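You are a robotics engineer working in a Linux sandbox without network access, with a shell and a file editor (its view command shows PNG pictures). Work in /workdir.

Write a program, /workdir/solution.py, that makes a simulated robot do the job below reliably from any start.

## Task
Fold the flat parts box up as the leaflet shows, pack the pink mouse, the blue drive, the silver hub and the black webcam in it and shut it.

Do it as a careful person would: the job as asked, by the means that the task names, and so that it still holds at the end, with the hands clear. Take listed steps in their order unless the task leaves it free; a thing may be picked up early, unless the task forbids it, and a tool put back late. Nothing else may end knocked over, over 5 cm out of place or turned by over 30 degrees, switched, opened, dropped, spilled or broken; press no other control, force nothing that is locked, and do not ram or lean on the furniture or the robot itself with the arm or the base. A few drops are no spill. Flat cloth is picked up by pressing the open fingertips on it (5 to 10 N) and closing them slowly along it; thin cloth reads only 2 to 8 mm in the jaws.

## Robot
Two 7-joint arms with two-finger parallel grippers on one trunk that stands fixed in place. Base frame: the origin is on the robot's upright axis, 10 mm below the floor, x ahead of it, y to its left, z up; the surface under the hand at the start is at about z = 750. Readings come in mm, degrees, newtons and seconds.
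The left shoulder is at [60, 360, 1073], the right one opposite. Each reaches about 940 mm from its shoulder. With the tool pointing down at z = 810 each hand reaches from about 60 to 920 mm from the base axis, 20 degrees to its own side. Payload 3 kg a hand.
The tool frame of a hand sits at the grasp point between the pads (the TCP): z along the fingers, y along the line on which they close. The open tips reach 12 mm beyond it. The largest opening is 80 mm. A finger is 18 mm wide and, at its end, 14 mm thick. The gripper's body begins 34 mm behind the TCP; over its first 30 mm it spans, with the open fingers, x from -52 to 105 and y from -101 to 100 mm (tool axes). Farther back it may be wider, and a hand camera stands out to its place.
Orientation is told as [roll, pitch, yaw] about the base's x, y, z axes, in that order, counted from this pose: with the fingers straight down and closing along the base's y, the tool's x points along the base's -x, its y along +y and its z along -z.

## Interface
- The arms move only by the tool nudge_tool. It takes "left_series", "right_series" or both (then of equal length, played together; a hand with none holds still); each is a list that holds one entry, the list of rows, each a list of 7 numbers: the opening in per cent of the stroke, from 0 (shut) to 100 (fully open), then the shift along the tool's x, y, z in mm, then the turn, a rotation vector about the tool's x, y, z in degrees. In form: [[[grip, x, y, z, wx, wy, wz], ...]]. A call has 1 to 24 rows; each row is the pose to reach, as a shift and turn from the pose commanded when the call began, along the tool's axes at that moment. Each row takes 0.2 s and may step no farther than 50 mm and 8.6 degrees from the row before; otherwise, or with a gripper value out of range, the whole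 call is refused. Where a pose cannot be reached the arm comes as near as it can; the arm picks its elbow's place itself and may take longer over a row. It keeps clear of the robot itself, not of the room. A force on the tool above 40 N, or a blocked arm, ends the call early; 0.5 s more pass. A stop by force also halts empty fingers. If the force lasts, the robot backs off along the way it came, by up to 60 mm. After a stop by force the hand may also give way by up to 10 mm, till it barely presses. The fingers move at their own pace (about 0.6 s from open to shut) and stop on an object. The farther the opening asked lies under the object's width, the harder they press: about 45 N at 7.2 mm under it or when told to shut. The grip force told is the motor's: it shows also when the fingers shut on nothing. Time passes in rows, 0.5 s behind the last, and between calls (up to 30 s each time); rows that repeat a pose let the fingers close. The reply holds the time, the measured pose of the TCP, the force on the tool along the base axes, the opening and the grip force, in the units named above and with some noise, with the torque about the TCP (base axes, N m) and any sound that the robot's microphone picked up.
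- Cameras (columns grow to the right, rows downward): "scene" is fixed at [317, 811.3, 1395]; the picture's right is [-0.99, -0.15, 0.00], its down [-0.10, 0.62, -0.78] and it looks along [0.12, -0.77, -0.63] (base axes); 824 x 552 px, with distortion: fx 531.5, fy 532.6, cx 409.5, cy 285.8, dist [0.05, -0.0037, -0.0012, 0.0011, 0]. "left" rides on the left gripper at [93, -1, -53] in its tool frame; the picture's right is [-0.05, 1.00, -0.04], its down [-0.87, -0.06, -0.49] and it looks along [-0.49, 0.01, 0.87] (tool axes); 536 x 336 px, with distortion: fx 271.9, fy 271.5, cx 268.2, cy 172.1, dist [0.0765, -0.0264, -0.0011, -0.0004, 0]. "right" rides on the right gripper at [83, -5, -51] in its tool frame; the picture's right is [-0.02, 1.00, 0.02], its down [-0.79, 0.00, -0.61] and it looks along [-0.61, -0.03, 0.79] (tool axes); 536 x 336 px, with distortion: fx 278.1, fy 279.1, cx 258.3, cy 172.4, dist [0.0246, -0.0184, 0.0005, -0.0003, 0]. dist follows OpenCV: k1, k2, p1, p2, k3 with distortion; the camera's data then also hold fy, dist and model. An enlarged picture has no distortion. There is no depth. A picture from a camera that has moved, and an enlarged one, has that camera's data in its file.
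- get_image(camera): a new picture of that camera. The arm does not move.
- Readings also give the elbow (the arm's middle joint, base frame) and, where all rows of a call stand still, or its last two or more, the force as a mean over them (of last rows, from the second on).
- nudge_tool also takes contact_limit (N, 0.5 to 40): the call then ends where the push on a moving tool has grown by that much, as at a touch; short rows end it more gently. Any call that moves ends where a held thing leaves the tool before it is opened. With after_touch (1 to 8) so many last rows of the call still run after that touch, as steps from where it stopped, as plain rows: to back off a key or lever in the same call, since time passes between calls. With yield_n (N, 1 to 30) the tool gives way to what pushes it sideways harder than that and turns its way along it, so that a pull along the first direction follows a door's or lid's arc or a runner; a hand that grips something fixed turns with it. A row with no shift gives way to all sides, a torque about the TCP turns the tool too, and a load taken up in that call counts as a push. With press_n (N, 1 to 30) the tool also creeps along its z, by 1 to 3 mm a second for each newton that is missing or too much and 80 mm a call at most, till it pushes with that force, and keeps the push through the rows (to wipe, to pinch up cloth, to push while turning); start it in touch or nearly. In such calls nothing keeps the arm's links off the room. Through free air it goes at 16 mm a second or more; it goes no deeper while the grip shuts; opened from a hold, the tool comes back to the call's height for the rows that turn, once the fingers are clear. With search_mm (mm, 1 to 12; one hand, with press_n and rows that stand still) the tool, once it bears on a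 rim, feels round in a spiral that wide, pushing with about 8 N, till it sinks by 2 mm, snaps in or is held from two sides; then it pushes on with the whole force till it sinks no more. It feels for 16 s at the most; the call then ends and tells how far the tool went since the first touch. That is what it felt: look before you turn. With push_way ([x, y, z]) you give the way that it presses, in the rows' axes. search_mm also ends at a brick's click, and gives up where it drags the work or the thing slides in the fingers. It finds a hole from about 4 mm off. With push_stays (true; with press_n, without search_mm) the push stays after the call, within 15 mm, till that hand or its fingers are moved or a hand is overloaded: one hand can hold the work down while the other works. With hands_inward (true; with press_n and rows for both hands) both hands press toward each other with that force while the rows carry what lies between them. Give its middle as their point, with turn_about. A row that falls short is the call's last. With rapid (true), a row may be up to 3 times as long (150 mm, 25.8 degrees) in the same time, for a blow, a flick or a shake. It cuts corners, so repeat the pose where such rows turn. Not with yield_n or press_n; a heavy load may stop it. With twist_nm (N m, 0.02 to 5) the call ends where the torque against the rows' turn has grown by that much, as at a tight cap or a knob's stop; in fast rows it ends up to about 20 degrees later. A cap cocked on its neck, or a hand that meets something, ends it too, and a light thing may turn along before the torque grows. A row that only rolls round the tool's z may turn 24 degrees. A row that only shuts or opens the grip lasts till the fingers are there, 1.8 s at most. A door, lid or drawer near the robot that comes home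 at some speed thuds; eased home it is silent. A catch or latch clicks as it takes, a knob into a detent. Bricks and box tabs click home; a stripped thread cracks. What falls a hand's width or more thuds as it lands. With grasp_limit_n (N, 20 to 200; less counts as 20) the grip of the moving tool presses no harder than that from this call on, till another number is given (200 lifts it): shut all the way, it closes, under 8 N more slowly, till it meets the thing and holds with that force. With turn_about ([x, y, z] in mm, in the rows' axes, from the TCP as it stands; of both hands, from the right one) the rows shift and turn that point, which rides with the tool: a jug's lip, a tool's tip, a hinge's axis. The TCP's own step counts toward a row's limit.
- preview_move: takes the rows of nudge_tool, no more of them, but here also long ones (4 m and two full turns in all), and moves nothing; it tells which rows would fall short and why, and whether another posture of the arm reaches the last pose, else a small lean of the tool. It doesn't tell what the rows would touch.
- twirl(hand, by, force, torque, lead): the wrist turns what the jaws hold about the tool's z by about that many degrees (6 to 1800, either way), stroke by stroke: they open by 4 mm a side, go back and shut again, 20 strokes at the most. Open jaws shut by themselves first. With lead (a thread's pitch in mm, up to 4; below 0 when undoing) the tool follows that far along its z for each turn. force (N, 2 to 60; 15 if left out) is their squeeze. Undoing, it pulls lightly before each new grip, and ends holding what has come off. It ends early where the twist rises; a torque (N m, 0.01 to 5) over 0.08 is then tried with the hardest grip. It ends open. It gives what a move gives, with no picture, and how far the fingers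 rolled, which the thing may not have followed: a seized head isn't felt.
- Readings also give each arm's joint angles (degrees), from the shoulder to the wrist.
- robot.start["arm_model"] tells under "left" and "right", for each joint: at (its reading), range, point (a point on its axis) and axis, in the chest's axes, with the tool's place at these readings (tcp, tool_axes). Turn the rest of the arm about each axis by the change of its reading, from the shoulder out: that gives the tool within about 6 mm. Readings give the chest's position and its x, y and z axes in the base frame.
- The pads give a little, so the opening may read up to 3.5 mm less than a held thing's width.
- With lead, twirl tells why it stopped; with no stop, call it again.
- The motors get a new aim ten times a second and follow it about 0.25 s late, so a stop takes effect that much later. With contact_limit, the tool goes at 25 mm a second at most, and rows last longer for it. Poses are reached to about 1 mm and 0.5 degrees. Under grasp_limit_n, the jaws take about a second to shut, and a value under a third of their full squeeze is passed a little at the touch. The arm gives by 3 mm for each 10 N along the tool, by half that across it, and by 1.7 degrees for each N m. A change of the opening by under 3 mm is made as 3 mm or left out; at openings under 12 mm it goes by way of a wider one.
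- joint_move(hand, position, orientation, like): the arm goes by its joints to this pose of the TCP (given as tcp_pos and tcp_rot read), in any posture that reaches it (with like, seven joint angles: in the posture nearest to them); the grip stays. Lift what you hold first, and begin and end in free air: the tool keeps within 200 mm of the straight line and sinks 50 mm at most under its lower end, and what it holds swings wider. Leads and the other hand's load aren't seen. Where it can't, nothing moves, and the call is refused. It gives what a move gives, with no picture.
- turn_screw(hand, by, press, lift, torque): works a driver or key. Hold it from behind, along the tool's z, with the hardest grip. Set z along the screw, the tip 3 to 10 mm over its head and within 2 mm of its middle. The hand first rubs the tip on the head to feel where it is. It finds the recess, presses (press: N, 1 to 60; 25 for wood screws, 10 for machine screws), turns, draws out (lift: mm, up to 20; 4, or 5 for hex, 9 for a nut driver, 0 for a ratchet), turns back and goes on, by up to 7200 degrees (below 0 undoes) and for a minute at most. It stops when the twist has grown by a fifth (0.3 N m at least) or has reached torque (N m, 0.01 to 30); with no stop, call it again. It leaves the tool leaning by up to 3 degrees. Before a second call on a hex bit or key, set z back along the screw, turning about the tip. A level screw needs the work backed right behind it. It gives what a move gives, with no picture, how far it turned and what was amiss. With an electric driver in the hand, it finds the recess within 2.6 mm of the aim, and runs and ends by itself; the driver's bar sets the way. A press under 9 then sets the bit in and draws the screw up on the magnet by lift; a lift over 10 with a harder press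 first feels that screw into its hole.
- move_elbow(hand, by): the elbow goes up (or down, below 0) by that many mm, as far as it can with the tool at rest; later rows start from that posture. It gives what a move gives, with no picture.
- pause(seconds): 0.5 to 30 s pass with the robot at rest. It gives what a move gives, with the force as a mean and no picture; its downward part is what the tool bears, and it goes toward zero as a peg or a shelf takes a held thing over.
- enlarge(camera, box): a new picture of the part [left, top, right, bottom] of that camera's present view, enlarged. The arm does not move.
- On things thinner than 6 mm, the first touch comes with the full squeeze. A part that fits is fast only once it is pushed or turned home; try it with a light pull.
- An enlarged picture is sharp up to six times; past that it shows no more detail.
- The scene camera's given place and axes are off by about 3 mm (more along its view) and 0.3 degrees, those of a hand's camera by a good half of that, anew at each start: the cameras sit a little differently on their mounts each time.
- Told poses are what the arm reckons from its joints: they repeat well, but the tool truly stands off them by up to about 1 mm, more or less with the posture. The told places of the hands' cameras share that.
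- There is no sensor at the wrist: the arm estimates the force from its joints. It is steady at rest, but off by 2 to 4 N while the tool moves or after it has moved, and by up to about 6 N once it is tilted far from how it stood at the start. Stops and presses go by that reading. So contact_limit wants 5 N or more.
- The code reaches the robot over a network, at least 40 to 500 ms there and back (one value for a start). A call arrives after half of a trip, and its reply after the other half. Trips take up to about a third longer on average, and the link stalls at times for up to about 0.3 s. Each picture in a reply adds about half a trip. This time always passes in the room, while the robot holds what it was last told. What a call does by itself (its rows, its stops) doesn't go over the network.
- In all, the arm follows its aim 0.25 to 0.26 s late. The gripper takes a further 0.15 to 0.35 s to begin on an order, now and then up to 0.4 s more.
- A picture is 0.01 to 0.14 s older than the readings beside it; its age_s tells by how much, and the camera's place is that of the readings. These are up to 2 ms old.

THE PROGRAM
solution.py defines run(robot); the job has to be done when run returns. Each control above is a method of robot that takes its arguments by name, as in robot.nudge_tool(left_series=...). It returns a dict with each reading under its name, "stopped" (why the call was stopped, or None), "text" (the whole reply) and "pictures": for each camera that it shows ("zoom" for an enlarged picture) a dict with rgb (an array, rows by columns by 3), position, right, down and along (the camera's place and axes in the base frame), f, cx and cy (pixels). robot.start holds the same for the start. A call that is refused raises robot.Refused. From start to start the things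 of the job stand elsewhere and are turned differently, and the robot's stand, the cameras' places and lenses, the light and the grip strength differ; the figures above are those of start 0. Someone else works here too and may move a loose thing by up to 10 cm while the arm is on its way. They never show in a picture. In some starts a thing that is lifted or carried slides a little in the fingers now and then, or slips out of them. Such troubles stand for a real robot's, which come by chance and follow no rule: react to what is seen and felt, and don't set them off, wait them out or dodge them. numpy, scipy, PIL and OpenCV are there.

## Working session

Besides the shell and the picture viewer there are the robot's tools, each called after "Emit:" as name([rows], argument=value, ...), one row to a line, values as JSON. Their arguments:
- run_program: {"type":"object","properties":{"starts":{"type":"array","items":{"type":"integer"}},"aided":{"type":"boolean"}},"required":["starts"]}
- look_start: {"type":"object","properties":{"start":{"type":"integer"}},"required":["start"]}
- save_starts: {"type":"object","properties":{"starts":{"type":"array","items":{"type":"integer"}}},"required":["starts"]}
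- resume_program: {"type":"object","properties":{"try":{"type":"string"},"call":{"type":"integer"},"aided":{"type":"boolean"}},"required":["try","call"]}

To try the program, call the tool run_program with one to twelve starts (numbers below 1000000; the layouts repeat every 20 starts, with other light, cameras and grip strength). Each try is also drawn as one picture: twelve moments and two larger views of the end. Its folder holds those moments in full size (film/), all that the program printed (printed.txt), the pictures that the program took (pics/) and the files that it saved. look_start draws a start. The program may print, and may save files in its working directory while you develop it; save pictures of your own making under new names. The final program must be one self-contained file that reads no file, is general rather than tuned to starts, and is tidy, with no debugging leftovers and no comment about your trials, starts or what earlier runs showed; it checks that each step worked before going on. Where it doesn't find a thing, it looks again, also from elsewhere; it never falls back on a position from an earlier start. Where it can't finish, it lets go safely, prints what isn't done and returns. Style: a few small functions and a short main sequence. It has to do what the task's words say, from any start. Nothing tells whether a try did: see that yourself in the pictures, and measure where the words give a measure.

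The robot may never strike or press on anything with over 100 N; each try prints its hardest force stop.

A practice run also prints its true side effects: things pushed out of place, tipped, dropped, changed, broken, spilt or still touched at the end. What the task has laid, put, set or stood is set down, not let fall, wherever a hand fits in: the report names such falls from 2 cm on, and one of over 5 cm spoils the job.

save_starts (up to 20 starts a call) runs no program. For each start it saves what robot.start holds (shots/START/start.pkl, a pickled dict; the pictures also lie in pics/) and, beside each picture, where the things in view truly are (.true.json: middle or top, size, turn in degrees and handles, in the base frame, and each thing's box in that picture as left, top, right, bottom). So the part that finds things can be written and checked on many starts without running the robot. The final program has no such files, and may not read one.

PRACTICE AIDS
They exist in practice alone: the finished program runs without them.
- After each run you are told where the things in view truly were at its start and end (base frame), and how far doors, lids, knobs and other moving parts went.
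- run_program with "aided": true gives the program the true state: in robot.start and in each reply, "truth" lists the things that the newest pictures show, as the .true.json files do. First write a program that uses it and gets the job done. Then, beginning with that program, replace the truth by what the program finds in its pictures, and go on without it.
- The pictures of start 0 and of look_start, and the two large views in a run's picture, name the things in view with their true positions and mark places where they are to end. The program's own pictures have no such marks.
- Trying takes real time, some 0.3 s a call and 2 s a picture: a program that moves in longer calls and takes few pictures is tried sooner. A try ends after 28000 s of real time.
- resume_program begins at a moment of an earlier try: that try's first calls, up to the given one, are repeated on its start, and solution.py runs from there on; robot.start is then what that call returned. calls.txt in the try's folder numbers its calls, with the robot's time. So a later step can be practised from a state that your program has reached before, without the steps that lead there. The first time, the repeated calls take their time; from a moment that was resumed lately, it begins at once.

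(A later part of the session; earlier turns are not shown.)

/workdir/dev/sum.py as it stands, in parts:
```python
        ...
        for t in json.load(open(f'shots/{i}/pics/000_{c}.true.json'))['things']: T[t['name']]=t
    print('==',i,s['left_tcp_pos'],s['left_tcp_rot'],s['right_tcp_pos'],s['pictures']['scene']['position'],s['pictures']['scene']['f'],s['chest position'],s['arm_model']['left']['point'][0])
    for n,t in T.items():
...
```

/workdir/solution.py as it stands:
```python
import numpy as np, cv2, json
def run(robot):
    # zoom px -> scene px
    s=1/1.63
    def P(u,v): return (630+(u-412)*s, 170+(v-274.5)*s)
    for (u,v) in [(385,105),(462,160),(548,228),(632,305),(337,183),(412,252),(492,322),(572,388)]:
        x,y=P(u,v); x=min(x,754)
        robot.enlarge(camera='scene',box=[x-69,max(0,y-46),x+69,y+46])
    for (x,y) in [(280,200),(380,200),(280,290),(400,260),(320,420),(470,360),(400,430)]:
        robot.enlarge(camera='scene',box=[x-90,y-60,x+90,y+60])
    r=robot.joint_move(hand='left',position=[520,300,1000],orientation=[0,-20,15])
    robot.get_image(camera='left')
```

View /workdir/pics/leaf.png

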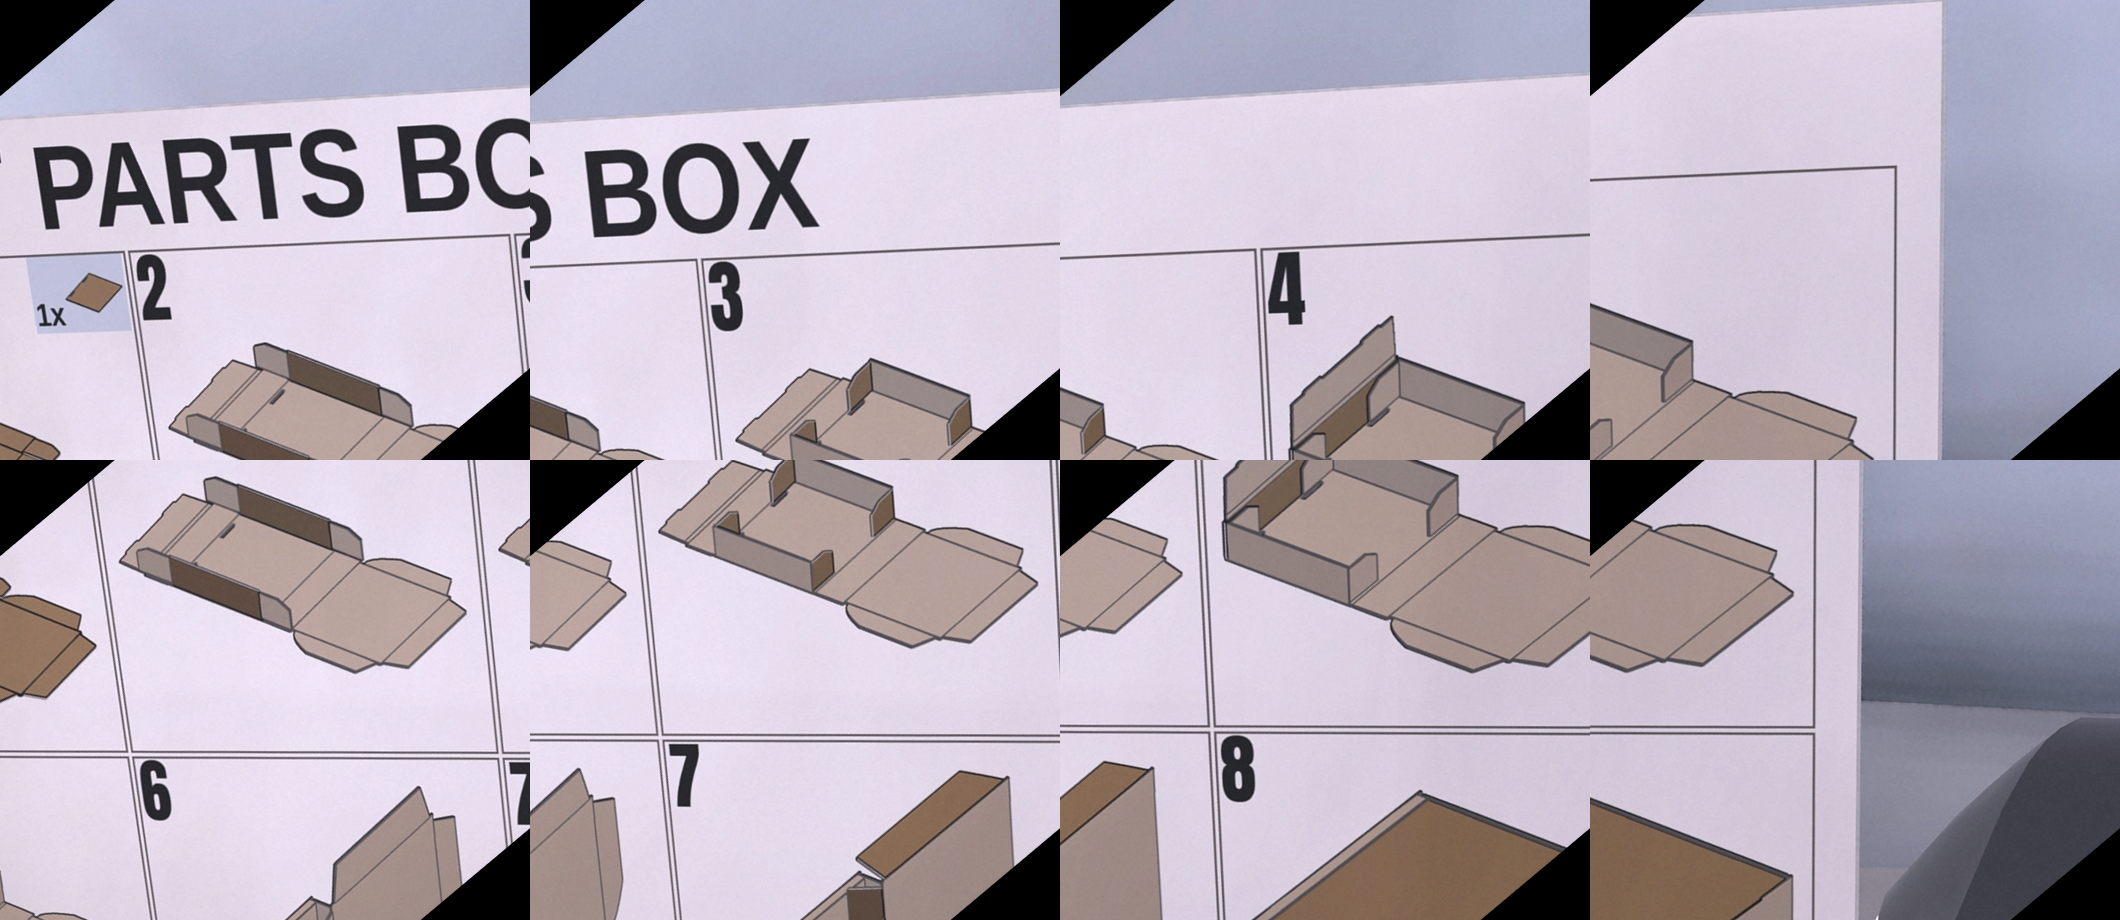

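```bash
cd /workdir; cat > dev/geo.py <<'E'
import json,numpy as np,collections
from scipy.optimize import least_squares
obs=[]
P0=[]
for i in range(20):
    T={}
    for c in ['scene','left','right']:
        for t in json.load(open(f'shots/{i}/pics/000_{c}.true.json'))['things']: T[t['name']]=t
    b=T['flat parts box']; P0.append([*b['centre'],np.radians(b['yaw'])])
    obs.append((i,'c',b['centre'])); obs.append((i,'inside',T['flat parts box inside']['top']))
    for n,t in T.items():
        if 'pivot' in t:
            obs.append((i,n[15:]+' pivot',t['pivot'])); obs.append((i,n[15:]+' centre',t['centre']))
            if 'handles' in t: obs.append((i,n[15:]+' handle',t['handles'][0]))
P=np.array(P0)
for it in range(30):
    L=collections.defaultdict(list)
    for i,k,p in obs:
        c,s=np.cos(P[i,3]),np.sin(P[i,3]); d=np.array(p)-P[i,:3]
        L[k].append([c*d[0]+s*d[1],-s*d[0]+c*d[1],d[2]])
    M={k:np.mean(v,0) for k,v in L.items()}
    for i in range(20):
        A=np.array([M[k] for j,k,p in obs if j==i]);B=np.array([p for j,k,p in obs if j==i])
        def f(q):
            c,s=np.cos(q[3]),np.sin(q[3]); return (A@np.array([[c,s,0],[-s,c,0],[0,0,1]])+q[:3]-B).ravel()
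        P[i]=least_squares(f,P[i]).x
for k in sorted(M): print(k,M[k].round(1),len(L[k]))
P[:,3]=np.degrees(P[:,3]); print(P.round(2)); np.save('dev/poses.npy',P)
E
python3 dev/geo.py
cat > dev/ortho.py <<'E'
import cv2,numpy as np,json
P=np.load('dev/poses.npy')[12]
S=3.0
xs=np.arange(-170,170,1/S); ys=np.arange(335,-200,-1/S)
X,Y=np.meshgrid(xs,ys); a=np.radians(P[3])
W=np.stack([P[0]+np.cos(a)*X-np.sin(a)*Y,P[1]+np.sin(a)*X+np.cos(a)*Y,0*X+P[2]+1.5],-1)
acc=np.zeros(X.shape+(3,));w=np.zeros(X.shape)
for f,wt in [(f'runs/004_start12/pics/{i:03d}_zoom',1) for i in range(9,16)]+[('runs/002_start12/pics/002_zoom',.01)]:
    c=json.load(open(f+'.json'));im=cv2.imread(f+'.png')
    d=W-c['position'];z=d@c['along']
    u=(d@c['right']/z*c['f']+c['cx']).astype('f4');v=(d@c['down']/z*c['f']+c['cy']).astype('f4')
    m=((u>0)&(v>0)&(u<im.shape[1]-1)&(v<im.shape[0]-1))*wt
    acc+=cv2.remap(im,u,v,cv2.INTER_LINEAR)*m[...,None];w+=m
o=np.clip(acc/np.maximum(w,1e-6)[...,None]*1.7,0,255).astype('u1')
cv2.imwrite('pics/ortho_raw.png',o)
g=o.copy()
for x in range(-160,170,20):
    cv2.line(g,(int((x+170)*S),0),(int((x+170)*S),o.shape[0]),(255,255,0),1);cv2.putText(o,str(x),(int((x+170)*S)-12,12),0,.4,(0,255,255))
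for y in range(-180,335,20):
    cv2.line(g,(0,int((335-y)*S)),(o.shape[1],int((335-y)*S)),(255,255,0),1);cv2.putText(o,str(y),(0,int((335-y)*S)),0,.4,(0,255,255))
cv2.imwrite('pics/ortho.png',cv2.addWeighted(o,.85,g,.15,0))
E
python3 dev/ortho.py
```

```text
back wall centre [  0.3 104.3   0. ] 20
back wall pivot [ 0.2 81.6  0. ] 20
c [ 0. -0.  0.] 20
front wall centre [  -0.2 -104.4    0. ] 19
front wall pivot [ -0.1 -81.5   0. ] 19
inner wall centre [-1.000e-01 -1.555e+02 -0.000e+00] 14
inner wall handle [  -0.2 -169.7   -0. ] 14
inner wall pivot [-1.000e-01 -1.333e+02 -0.000e+00] 14
inside [0.  1.7 1.5] 20
left back ear centre [-123.6  103.9   -0. ] 14
left back ear handle [-114.5  122.9   -0. ] 14
left back ear pivot [-124.7   78.4   -0. ] 14
left front ear centre [-124.2 -106.4   -0. ] 9
left front ear handle [-115.1 -129.    -0. ] 9
left front ear pivot [-125.   -77.9   -0. ] 9
left lid wing centre [-113.8  206.4   -0. ] 8
left lid wing handle [-125.7  216.7   -0. ] 8
left lid wing pivot [-96.7 203.6  -0. ] 8
left side centre [-124.1    0.2   -0. ] 16
left side pivot [-1.014e+02  1.000e-01 -0.000e+00] 16
lid centre [  0.4 203.2   0. ] 15
lid flap centre [  0.5 297.5  -0. ] 3
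lid flap handle [ 1.000e-01  3.084e+02 -0.000e+00] 3
lid flap pivot [  0.5 279.3  -0. ] 3
lid pivot [  0.3 126.7   0. ] 15
right back ear centre [124.2 103.5   0. ] 17
right back ear handle [120.  122.5   0. ] 17
right back ear pivot [124.9  78.    0. ] 17
right front ear centre [ 123.9 -106.8    0. ] 12
right front ear handle [ 119.7 -129.2    0. ] 12
right front ear pivot [124.8 -78.4   0. ] 12
right lid wing centre [114.5 205.8   0. ] 9
right lid wing handle [126.2 216.2   0. ] 9
right lid wing pivot [ 97.5 203.1   0. ] 9
right side centre [ 1.242e+02 -1.000e-01  0.000e+00] 19
right side pivot [ 1.015e+02 -1.000e-01  0.000e+00] 19
wall top centre [  -0.3 -130.1    0. ] 17
wall top pivot [-1.000e-01 -1.265e+02  0.000e+00] 17
[[ 4.2397e+02  1.3031e+02  7.5102e+02 -8.9500e+00]
 [ 6.1824e+02  7.1600e+01  7.3602e+02  1.1140e+01]
 [ 6.1638e+02  1.0002e+02  7.3802e+02  2.0690e+01]
 [ 5.0612e+02  7.8280e+01  7.3998e+02  2.5600e+01]
 [ 6.8778e+02  2.0065e+02  7.4002e+02 -8.0800e+00]
 [ 5.1208e+02  2.4499e+02  7.3902e+02 -1.2550e+01]
 [ 5.8706e+02  2.1777e+02  7.4702e+02 -1.1310e+01]
 [ 4.3483e+02  1.7162e+02  7.3298e+02  5.8800e+00]
 [ 5.2271e+02  6.8170e+01  7.3998e+02 -1.9700e+00]
 [ 4.3419e+02  2.6143e+02  7.3298e+02  2.0970e+01]
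 [ 5.2103e+02  2.4781e+02  7.4902e+02  3.0600e+01]
 [ 5.7291e+02  1.9004e+02  7.3302e+02  1.0080e+01]
 [ 3.9074e+02  2.1893e+02  7.3998e+02  2.7700e+00]
 [ 5.2582e+02  2.0943e+02  7.3598e+02 -2.4000e-01]
 [ 4.5838e+02  1.6010e+02  7.4498e+02 -7.9100e+00]
 [ 5.8283e+02  1.9981e+02  7.4798e+02  5.5730e+01]
 [ 5.6026e+02  2.2181e+02  7.4598e+02  3.5670e+01]
 [ 5.1816e+02  1.6380e+01  7.4002e+02 -2.2670e+01]
 [ 4.8886e+02  2.8936e+02  7.4898e+02  3.1700e+00]
 [ 4.8897e+02  2.3315e+02  7.4602e+02 -5.0400e+00]]Traceback (most recent call last):
  File "/workdir/dev/ortho.py", line 9, in <module>
    c=json.load(open(f+'.json'));im=cv2.imread(f+'.png')
                ~~~~^^^^^^^^^^^
FileNotFoundError: [Errno 2] No such file or directory: 'runs/004_start12/pics/015_zoom.json'
```

View /workdir/pics/ortho.png

```text
The path /workdir/pics/ortho.png does not exist. Please provide a valid path.
```

```bash
cd /workdir; ls runs/004_start12/pics; cat runs/004_start12/pics/009_zoom.json; sed -i 's/range(9,16)/range(9,15)/' dev/ortho.py; python3 dev/ortho.py
```

```text
000_left.json
000_left.png
000_right.json
000_right.png
000_scene.json
000_scene.png
001_zoom.json
001_zoom.png
002_zoom.json
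002_zoom.png
003_zoom.json
003_zoom.png
004_zoom.json
004_zoom.png
005_zoom.json
005_zoom.png
006_zoom.json
006_zoom.png
007_zoom.json
007_zoom.png
008_zoom.json
008_zoom.png
009_zoom.json
009_zoom.png
010_zoom.json
010_zoom.png
011_zoom.json
011_zoom.png
012_zoom.json
012_zoom.png
013_zoom.json
013_zoom.png
014_zoom.json
014_zoom.png
016_zoom.json
016_zoom.png
018_left.json
018_left.png
{"position": [224.8, -317.1, 1629.8], "right": [0.9374, -0.3484, 0.0], "down": [-0.2826, -0.7603, -0.5848], "along": [0.2037, 0.5482, -0.8112], "f": 3366.3, "cx": 979.2, "cy": 631.9, "age_s": 0.129}
```

View /workdir/pics/ortho.png

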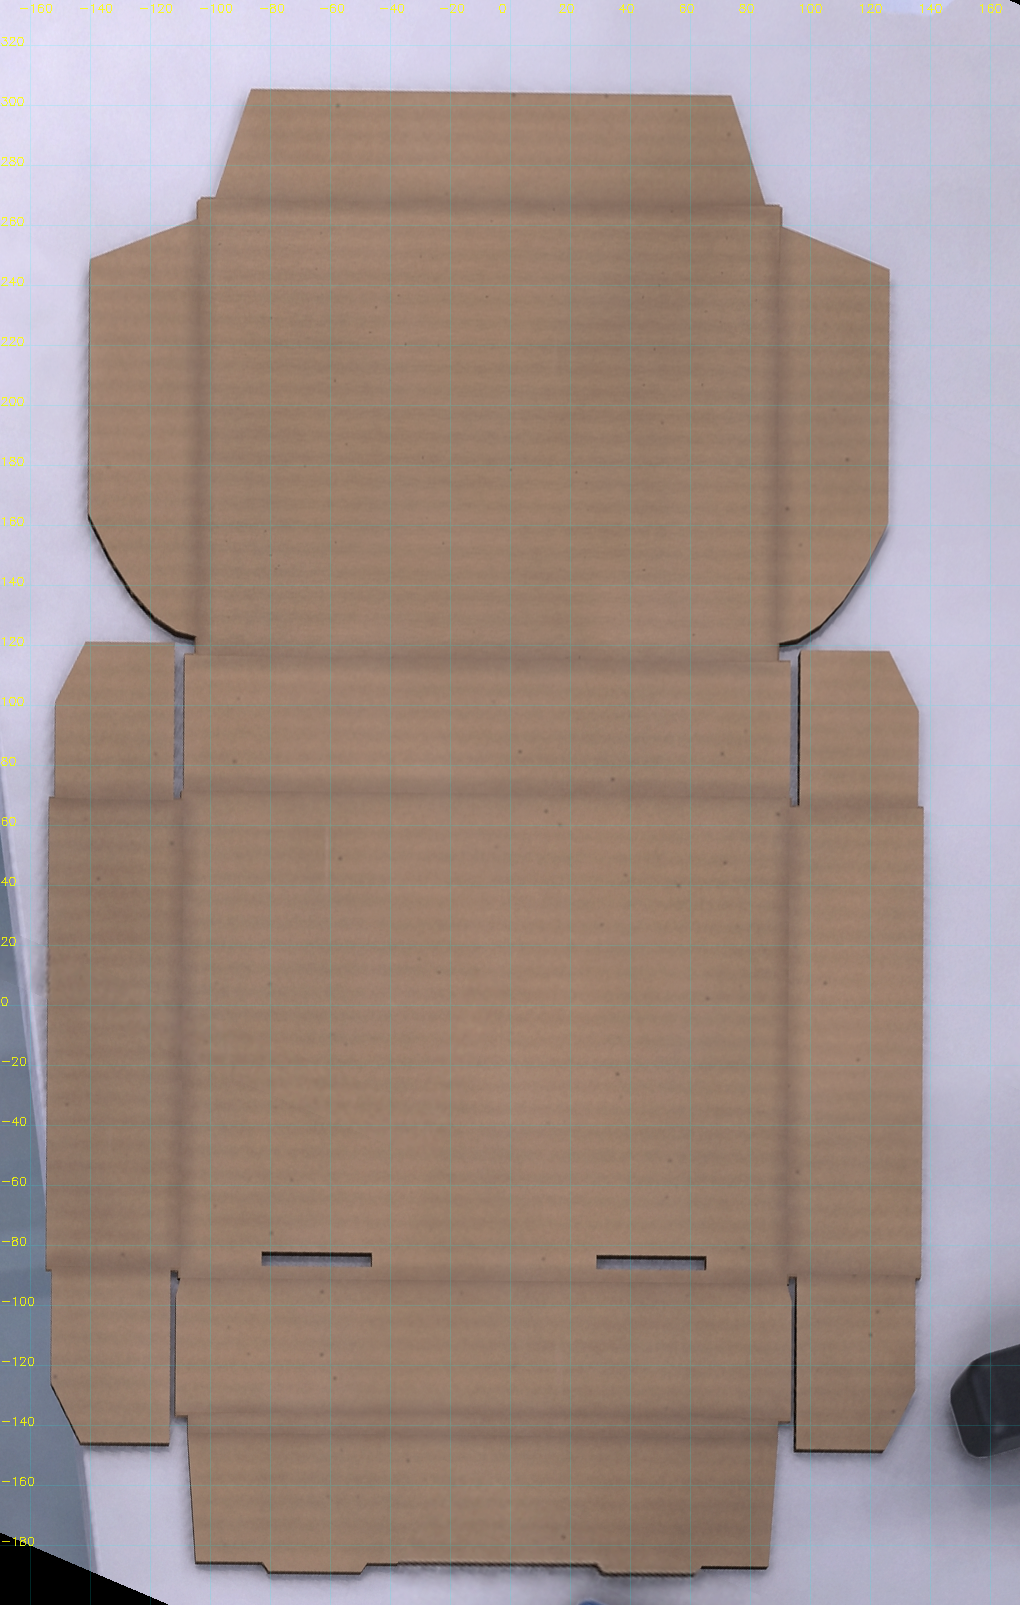

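```bash
cd /workdir
cat > dev/lib.py <<'E'
import numpy as np, cv2, json
from scipy.spatial.transform import Rotation as Rot

R0 = np.diag([-1.0, 1.0, -1.0])
def rx(a): return Rot.from_euler('x', a, degrees=True).as_matrix()
def ry(a): return Rot.from_euler('y', a, degrees=True).as_matrix()
def rz(a): return Rot.from_euler('z', a, degrees=True).as_matrix()
def V(*a): return np.array(a, float)
def from_rpy(r): return Rot.from_euler('xyz', r, degrees=True).as_matrix() @ R0
def to_rpy(R): return Rot.from_matrix(R @ R0).as_euler('xyz', degrees=True)
def rotvec(R): return Rot.from_matrix(R).as_rotvec(degrees=True)
def from_rotvec(v): return Rot.from_rotvec(v, degrees=True).as_matrix()
np.set_printoptions(precision=1, suppress=True, linewidth=200)

class Rig:
    def __init__(s, robot):
        s.robot = robot; s.last = robot.start; s.T = {}
        s.note(robot.start)
        if 'left_tcp_pos' not in robot.start: s.note(robot.pause(seconds=0.5))
        s.L = Hand(s, 'left'); s.R = Hand(s, 'right')
    def note(s, r):
        if 'left_tcp_pos' in r: s.last = r
        s.fresh = set()
        for t in r.get('truth') or []:
            n = t['name'].replace('flat parts box ', ''); s.T[n] = t; s.fresh.add(n)
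        return r
    def extra(s):
        return [l for l in s.last['text'].split('\n') if not l.startswith(('left_', 'right_', 'chest', 'clock', 'left joints', 'right joints'))]
    def angles(s):
        b = s.T.get('flat parts box')
        if not b: return ''
        return f"box {b['centre']} {b['yaw']} t{b['tilt']} " + ' '.join(''.join(w[0] for w in n.split()) + f"={t['now']:.0f}" for n, t in sorted(s.T.items()) if 'now' in t and n in s.fresh and abs(t['now']) > 0.5)
    def zoom(s, p, half=90, cam='scene'):
        c = s.scene; d = np.array(p) - c['position']; z = d @ c['along']
        u = d @ c['right'] / z * c['f'] + c['cx']; v = d @ c['down'] / z * c['f'] + c['cy']
        u = np.clip(u, half, 824 - half); v = np.clip(v, half * .67, 552 - half * .67)
        return s.note(s.robot.enlarge(camera='scene', box=[u - half, v - half * .667, u + half, v + half * .667]))

class Hand:
    def __init__(s, rig, name):
        s.rig = rig; s.name = name; s.sync(); s.gap = s.read('finger_gap')
    def read(s, k): return np.array(s.rig.last[f'{s.name}_{k}'], float)
    def sync(s): s.p = s.read('tcp_pos'); s.R = from_rpy(s.read('tcp_rot'))
    def jump(s, p, R, like=None):
        kw = {} if like is None else {'like': list(map(float, like))}
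        r = s.rig.note(s.rig.robot.joint_move(hand=s.name, position=list(map(float, p)), orientation=list(map(float, to_rpy(R))), **kw))
        s.p = np.array(p, float); s.R = R
        return r
    def plan(s, pts, step=40, turn=8):
        out = []; p, R, g = s.p, s.R, s.gap
        for w in pts:
            q = np.array(w[0], float); Q = R if len(w) < 2 or w[1] is None else w[1]; h = g if len(w) < 3 else w[2]
            rv = rotvec(R.T @ Q); n = int(max(1, np.ceil(np.linalg.norm(q - p) / step), np.ceil(np.linalg.norm(rv) / turn)))
            out += [(p + (q - p) * k / n, R @ from_rotvec(rv * k / n), h) for k in range(1, n + 1)]
            p, R, g = q, Q, h
        return out
    def rows(s, poses):
        return [[[float(np.clip(g / 0.8, 0, 100)), *map(float, s.R.T @ (p - s.p)), *map(float, rotvec(s.R.T @ R))] for p, R, g in poses]]
    def go(s, *pts, step=40, turn=8, hold=0, **kw):
        poses = s.plan(pts, step, turn); poses += poses[-1:] * hold
        for i in range(0, len(poses), 24):
            part = poses[i:i + 24]
            r = s.rig.note(s.rig.robot.nudge_tool(**{s.name + '_series': s.rows(part)}, **kw))
            s.p, s.R, s.gap = part[-1]
            if r['stopped'] or 'press_n' in kw:
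                s.p = s.read('tcp_pos')
                if r['stopped']: break
        return r
    def err(s): return s.read('tcp_pos') - s.p, rotvec(from_rpy(s.read('tcp_rot')) @ s.R.T)

class Frame:
    def __init__(s, x, y, z, yaw): s.o = V(x, y, z); s.yaw = yaw; s.R = rz(yaw)
    def __call__(s, *p): return s.o + s.R @ np.array(p if len(p) == 3 else p[0], float)
    def inv(s, p): return s.R.T @ (np.array(p) - s.o)

def log(tag, h, B=None):
    e, er = h.err(); p = h.read('tcp_pos'); f = h.read('contact_force')
    if B: p = B.inv(p); f = B.R.T @ f; e = B.R.T @ e
    print(tag, h.name[0], p, 'e', e, er, 'F', f, 'g', h.read('finger_gap'), h.rig.last['stopped'] or '', h.rig.extra() or '', h.rig.angles())
E
python3 - <<'E'
import numpy as np
P=np.load('/workdir/dev/poses.npy')
open('/workdir/dev/lib.py','a').write('\nPOSES = '+repr(P.round(2).tolist())+'''
def true_box(rig):
    b = rig.T['flat parts box']
    for x, y, z, a in POSES:
        if abs(x - b['centre'][0]) < .8 and abs(y - b['centre'][1]) < .8 and abs(a - b['yaw']) < .7: return Frame(x, y, z - 1.5, a)
    return Frame(*b['centre'][:2], b['centre'][2] - 1.5, b['yaw'])
''')
E
cat > dev/mk.sh <<'E'
#!/bin/bash
cat /workdir/dev/lib.py - > /workdir/solution.py
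E
chmod +x dev/mk.sh; dev/mk.sh <<'E'
def run(robot):
    rig = Rig(robot); L, R = rig.L, rig.R; rig.scene = robot.start['pictures']['scene']
    c = rig.scene
    # hold the left hand side-on to the scene camera
    p = c['position'] + 480 * c['along'] - 60*c['right']
    print(p)
    z = c['down']; 
    for x in (-c['along'], c['right']):
        Q = np.stack([x, np.cross(z, x), z], 1); Q = Rot.from_matrix(Q).as_matrix()
        try: L.jump(p, Q)
        except robot.Refused as e: print(e); continue
        log('j', L)
        rig.zoom(p, 70); rig.zoom(p - 100 * z, 260)
        L.go((p, Q, 0), hold=3); log('c', L); rig.zoom(p, 50)
        L.go((p, Q, 80), hold=3)
    L.jump(V(480, 250, 900), R0); log('j', L)
    for d in [(1,0,0),(1,0,0),(-1,0,0),(0,1,0),(0,0,-1),(0,0,-1),(50,0,0),(0,-100,0),(-50,100,-50),(0,0,0),(0,0,0)]:
        L.go((L.p + V(*d),)); log(d, L)
    L.go((L.p, rz(60) @ ry(30) @ R0)); log('rot', L)
    L.go((L.p+V(0,100,0),)); log('rot', L)
    L.go((L.p, R0)); log('rot', L)
E
```

```text
(no output)
```

Emit:
run_program(starts=[13], aided=true)

```text
start 13: the program ran to its end; ended at 44 s after 27 calls; force stops 0; side effects: none; picture: runs/005_start13/film.png
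truly, at the start (base frame, mm): flat parts box middle [526.0, 209.0, 736.0], turned 0.0 degrees; pink mouse middle [547.0, -215.0, 749.0], turned -137.0 degrees; flat parts box inside top [526.0, 211.0, 737.0], turned 0.0 degrees; blue drive middle [591.0, -72.0, 743.0], turned 83.0 degrees; silver hub middle [462.0, -30.0, 743.0], turned -172.0 degrees; black webcam middle [462.0, -137.0, 747.0], turned 110.0 degrees; flat parts box right back ear middle [650.0, 312.0, 736.0], turned to 0.0 degrees (shut 90.0, open 0.0); flat parts box right side middle [650.0, 209.0, 736.0], turned to 0.0 degrees (shut 90.0, open 0.0); box leaflet middle [861.0, 247.0, 867.0], turned -88.0 degrees; flat parts box back wall middle [527.0, 314.0, 736.0], turned to -0.0 degrees (shut 90.0, open 0.0); flat parts box right lid wing middle [641.0, 415.0, 736.0], turned to 0.0 degrees (shut 90.0, open 0.0); flat parts box lid middle [527.0, 413.0, 736.0], turned to 0.0 degrees (shut 90.0, open 0.0); flat parts box right front ear middle [649.0, 102.0, 736.0], turned to -0.0 degrees (shut 90.0, open 0.0); flat parts box front wall middle [525.0, 105.0, 736.0], turned to -0.0 degrees (shut 90.0, open 0.0); flat parts box wall top middle [525.0, 79.0, 736.0], turned to -0.0 degrees (shut 90.0, open 0.0); flat parts box left back ear middle [403.0, 314.0, 736.0], turned to 0.0 degrees (shut 90.0, open 0.0)
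truly, at the end (base frame, mm): flat parts box middle [526.0, 209.0, 736.0], turned 0.0 degrees; pink mouse middle [547.0, -215.0, 749.0], turned -137.0 degrees; flat parts box inside top [526.0, 211.0, 737.0], turned 0.0 degrees; blue drive middle [591.0, -72.0, 743.0], turned 83.0 degrees; silver hub middle [462.0, -30.0, 743.0], turned -172.0 degrees; black webcam middle [462.0, -137.0, 747.0], turned 110.0 degrees; flat parts box back wall middle [527.0, 314.0, 736.0], turned to -0.0 degrees (shut 90.0, open 0.0); flat parts box lid middle [527.0, 413.0, 736.0], turned to 0.0 degrees (shut 90.0, open 0.0); flat parts box left back ear middle [403.0, 314.0, 736.0], turned to 0.0 degrees (shut 90.0, open 0.0); flat parts box left lid wing middle [413.0, 416.0, 736.0], turned to 0.0 degrees (shut 90.0, open 0.0); flat parts box left side middle [402.0, 210.0, 736.0], turned to 0.0 degrees (shut 90.0, open 0.0); flat parts box lid flap middle [528.0, 507.0, 736.0], turned to 0.0 degrees (shut 90.0, open 0.0); flat parts box right lid wing middle [641.0, 415.0, 736.0], turned to 0.0 degrees (shut 90.0, open 0.0); flat parts box right back ear middle [650.0, 312.0, 736.0], turned to 0.0 degrees (shut 90.0, open 0.0); flat parts box right side middle [650.0, 209.0, 736.0], turned to 0.0 degrees (shut 90.0, open 0.0); flat parts box front wall middle [525.0, 105.0, 736.0], turned to -0.0 degrees (shut 90.0, open 0.0)
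truly, parts that move: flat parts box right back ear turns from 90 (shut) to 0 (open) degrees: 0 at the start, 0 to 0 on the way, 0 at the end; flat parts box right side turns from 90 (shut) to 0 (open) degrees: 0 at the start, 0 to 0 on the way, 0 at the end; flat parts box back wall turns from 90 (shut) to 0 (open) degrees: -0 at the start, -0 to -0 on the way, -0 at the end; flat parts box right lid wing turns from 90 (shut) to 0 (open) degrees: 0 at the start, 0 to 0 on the way, 0 at the end; flat parts box lid turns from 90 (shut) to 0 (open) degrees: 0 at the start, 0 to 0 on the way, 0 at the end; flat parts box right front ear turns from 90 (shut) to 0 (open) degrees: -0 at the start, -0 to -0 on the way, -0 at the end; flat parts box front wall turns from 90 (shut) to 0 (open) degrees: -0 at the start, -0 to -0 on the way, -0 at the end; flat parts box wall top turns from 90 (shut) to 0 (open) degrees: -0 at the start, -0 to -0 on the way, -0 at the end
[ 466.3  471.  1159.8]
j l [ 466.4  471.3 1159.5] e [ 0.1  0.3 -0.3] [ 0.1 -0.2  0.1] F [ 1.5 -1.2 -0.6] g 80.0   box [526.0, 209.0, 736.0] 0.0 t0 
c l [ 466.5  471.1 1160. ] e [0.2 0.1 0.2] [0.  0.1 0.1] F [ 1.3 -2.1 -0.9] g 0.0   box [526.0, 209.0, 736.0] 0.0 t0 
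j l [ 466.4  470.7 1159.8] e [ 0.1 -0.3 -0. ] [ 0.1  0.  -0. ] F [-0.5 -1.8 -0.7] g 79.7   box [526.0, 209.0, 736.0] 0.0 t0 
c l [ 466.3  470.9 1159.9] e [ 0.  -0.1  0.1] [ 0.1  0.1 -0. ] F [-0.5 -1.8 -0.8] g 0.0   box [526.0, 209.0, 736.0] 0.0 t0 
j l [479.8 249.9 900.2] e [-0.2 -0.1  0.2] [-0.1 -0.3 -0.1] F [-1.5  0.5 -0.8] g 80.0   box [526.0, 209.0, 736.0] 0.0 t0 
(1, 0, 0) l [480.7 250.5 900.4] e [-0.3  0.5  0.4] [-0.1 -0.3 -0.1] F [-1.5 -0.4 -0.7] g 80.0   box [526.0, 209.0, 736.0] 0.0 t0 
(1, 0, 0) l [482.  249.9 900.4] e [ 0.  -0.1  0.4] [-0.1 -0.3 -0.1] F [-2.4 -0.2 -0.4] g 80.0   box [526.0, 209.0, 736.0] 0.0 t0 
(-1, 0, 0) l [481.  249.4 900.3] e [ 0.  -0.6  0.3] [-0.1 -0.3 -0.1] F [-2.   0.1 -1.6] g 80.0   box [526.0, 209.0, 736.0] 0.0 t0 
(0, 1, 0) l [480.7 250.4 900.2] e [-0.3 -0.6  0.2] [-0.1 -0.3 -0. ] F [-2.7 -1.1 -1.6] g 80.0   box [526.0, 209.0, 736.0] 0.0 t0 
(0, 0, -1) l [480.8 250.5 899.4] e [-0.2 -0.5  0.4] [-0.1 -0.3 -0.1] F [-2.2 -0.3 -0.9] g 80.0   box [526.0, 209.0, 736.0] 0.0 t0 
(0, 0, -1) l [480.6 250.4 898.4] e [-0.4 -0.6  0.4] [-0.1 -0.3 -0.1] F [-3.1  0.2 -1.3] g 80.0   box [526.0, 209.0, 736.0] 0.0 t0 
(50, 0, 0) l [531.2 251.3 898. ] e [0.2 0.3 0. ] [0. 0. 0.] F [-2.5  0.1 -2. ] g 80.0   box [526.0, 209.0, 736.0] 0.0 t0 
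(0, -100, 0) l [531.1 150.9 897.7] e [ 0.1 -0.1 -0.3] [-0.  -0.1 -0.1] F [-1.9 -1.6 -1.7] g 80.0   box [526.0, 209.0, 736.0] 0.0 t0 
(-50, 100, -50) l [481.2 250.2 848. ] e [ 0.2 -0.8  0. ] [ 0.  -0.1  0. ] F [-0.9 -1.  -0.7] g 80.0   box [526.0, 209.0, 736.0] 0.0 t0 
(0, 0, 0) l [481.1 250.2 848. ] e [ 0.1 -0.8  0. ] [ 0.  -0.1  0. ] F [-0.8 -1.1 -0.6] g 80.0   box [526.0, 209.0, 736.0] 0.0 t0 
(0, 0, 0) l [481.1 250.2 848. ] e [ 0.1 -0.8  0. ] [ 0.  -0.1  0. ] F [-0.7 -1.1 -0.6] g 80.0   box [526.0, 209.0, 736.0] 0.0 t0 
rot l [481.3 250.4 848. ] e [ 0.3 -0.6  0. ] [ 0.1 -0.   0.2] F [-2.1 -0.7 -1.1] g 80.0   box [526.0, 209.0, 736.0] 0.0 t0 
rot l [480.9 350.9 847.9] e [-0.1 -0.1 -0.1] [-0.  -0.1  0.1] F [ 0.4 -1.5 -2.6] g 80.0   box [526.0, 209.0, 736.0] 0.0 t0 
rot l [480.9 351.4 848.2] e [-0.1  0.4  0.2] [-0.2  0.2  0.2] F [-0.8 -1.5 -1.9] g 80.0   box [526.0, 209.0, 736.0] 0.0 t0
```

```bash
cd /workdir; cat > dev/mont.py <<'E'
#!/usr/bin/env python3
"""mont.py [run] [cols] [width] [first] [last]: montage of a run's pictures -> pics/m.png"""
import sys,glob,cv2,numpy as np,os
a=sys.argv[1:]
runs=sorted(glob.glob('/workdir/runs/*'),key=lambda d:int(os.path.basename(d).split('_')[0]))
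d=runs[-1] if not a or a[0]=='-' else [r for r in runs if int(os.path.basename(r).split('_')[0])==int(a[0])][0]
cols=int(a[1]) if len(a)>1 else 3; w=int(a[2]) if len(a)>2 else 500
fs=sorted(f for f in glob.glob(d+'/pics/*.png') if not os.path.basename(f).startswith('000'))
if len(a)>3 and ',' in a[3]: fs=[fs[int(i)] for i in a[3].split(',') if i]
else: fs=fs[int(a[3]) if len(a)>3 else 0:int(a[4]) if len(a)>4 else None]
ims=[]
for f in fs:
    im=cv2.imread(f); im=cv2.resize(im,(w,w*2//3),interpolation=cv2.INTER_AREA)
    im=np.clip(im*min(2.5,200/np.percentile(im,95)),0,255).astype('u1')
    cv2.putText(im,os.path.basename(f)[:-4],(3,14),0,.5,(0,255,255)); ims.append(im)
while len(ims)%cols: ims.append(ims[0]*0)
cv2.imwrite('/workdir/pics/m.png',np.vstack([np.hstack(ims[i:i+cols]) for i in range(0,len(ims),cols)])); print(d,len(fs))
E
chmod +x dev/mont.py; dev/mont.py - 3 660
```

```text
/workdir/runs/005_start13 6
```

View /workdir/pics/m.png

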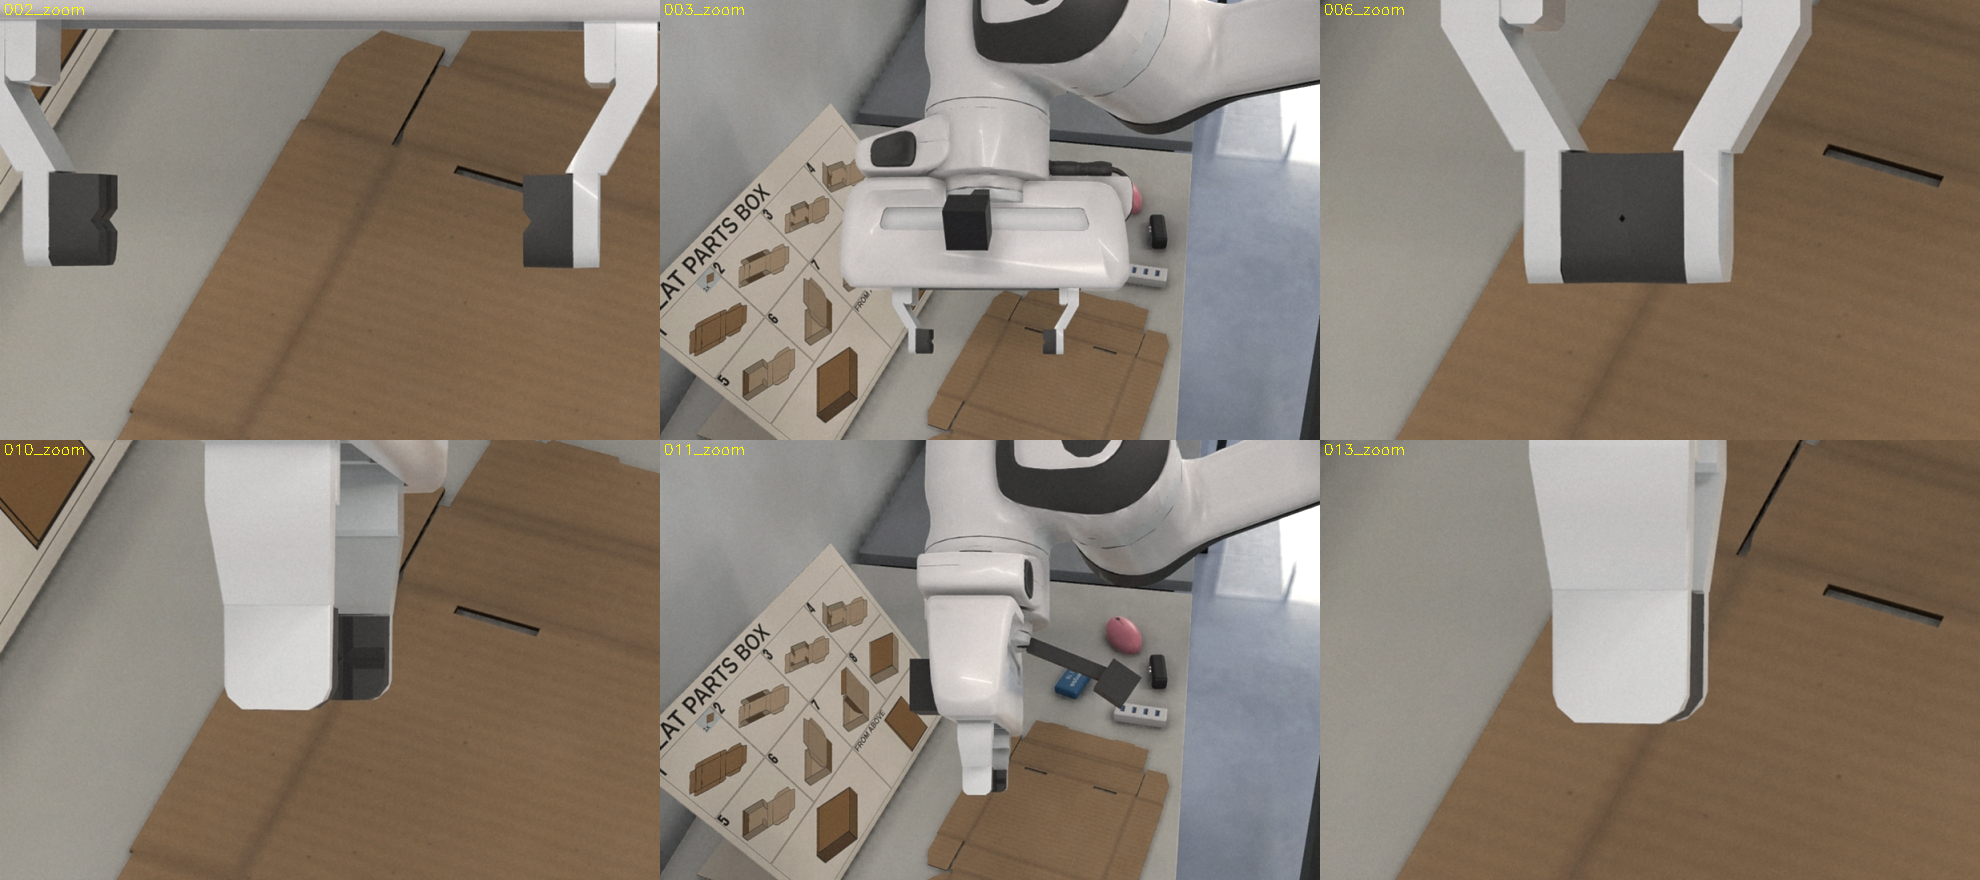

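```bash
cd /workdir
cat >> dev/lib.py <<'E'
def tool(B, cam, lean_dir=0, lean=0):
    """camera toward azimuth cam (box frame); wrist leaning toward azimuth lean_dir"""
    return B.R @ rz(lean_dir) @ ry(lean) @ rz(-lean_dir) @ rz(cam - 180) @ R0
def at(p, R, pt=(0, 0, 12)): return p - R @ np.array(pt, float)
E
dev/mk.sh <<'E'
def run(robot):
    rig = Rig(robot); L, R = rig.L, rig.R; rig.scene = robot.start['pictures']['scene']
    B = true_box(rig)
    QL = tool(B, 90, 0, 3.5)
    L.jump(at(B(115, 50, 60), QL), QL)
    QR = tool(B, -90, -90, 18)
    R.go((R.p, None, 0))
    R.jump(at(B(0, -120, 120), QR), QR)
    R.go((at(B(0, -45, 12), QR),)); log('r', R, B)
    R.go((at(B(0, -45, -6), QR),), step=2, contact_limit=6); log('touch', R, B)
    R.go((R.p - V(0, 0, 5),), step=2, hold=2); log('press', R, B)
    sg = np.sign((B.R.T @ QL)[0, 1]); pt = (0, sg * 40, 12)
    L.go((at(B(152, 50, 8), QL, pt),)); log('l', L, B)
    L.go((at(B(152, 50, -5), QL, pt),), step=1, contact_limit=5); log('touch', L, B)
    z0 = B.inv(L.p + QL @ V(*pt))[2]; print('z0', z0)
    L.go((at(B(152, 50, z0+.5), QL, pt),), hold=2); log('l', L, B)
    for x in (148, 147, 146, 145):
        L.go((at(B(x, 50, z0+.5), QL, pt),), hold=2); log(f'x{x}', L, B)
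    rig.zoom(B(100, 30, 20), 80)
    for a in (5, 10, 20, 30, 45):
        t = np.radians(a)
        L.go((at(B(101.5 + 43.5 * np.cos(t), 50, z0 + .5 + 43.5 * np.sin(t)), QL, pt),), step=3, hold=2); log(f'a{a}', L, B)
    rig.zoom(B(100, 30, 20), 80)
    log('r', R, B)
    L.go((at(B(125, 50, 25), QL, pt),), (at(B(103, 50, 25), QL, pt),), step=3, hold=2); log(f'90', L, B)
    rig.zoom(B(100, 30, 20), 80)
    L.go((at(B(150, 50, 25), QL, pt),), step=6, hold=2); log(f'back', L, B)
    rig.note(robot.pause(seconds=10)); log('wait', L, B)
    rig.zoom(B(100, 30, 20), 200)
E
```

```text
(no output)
```

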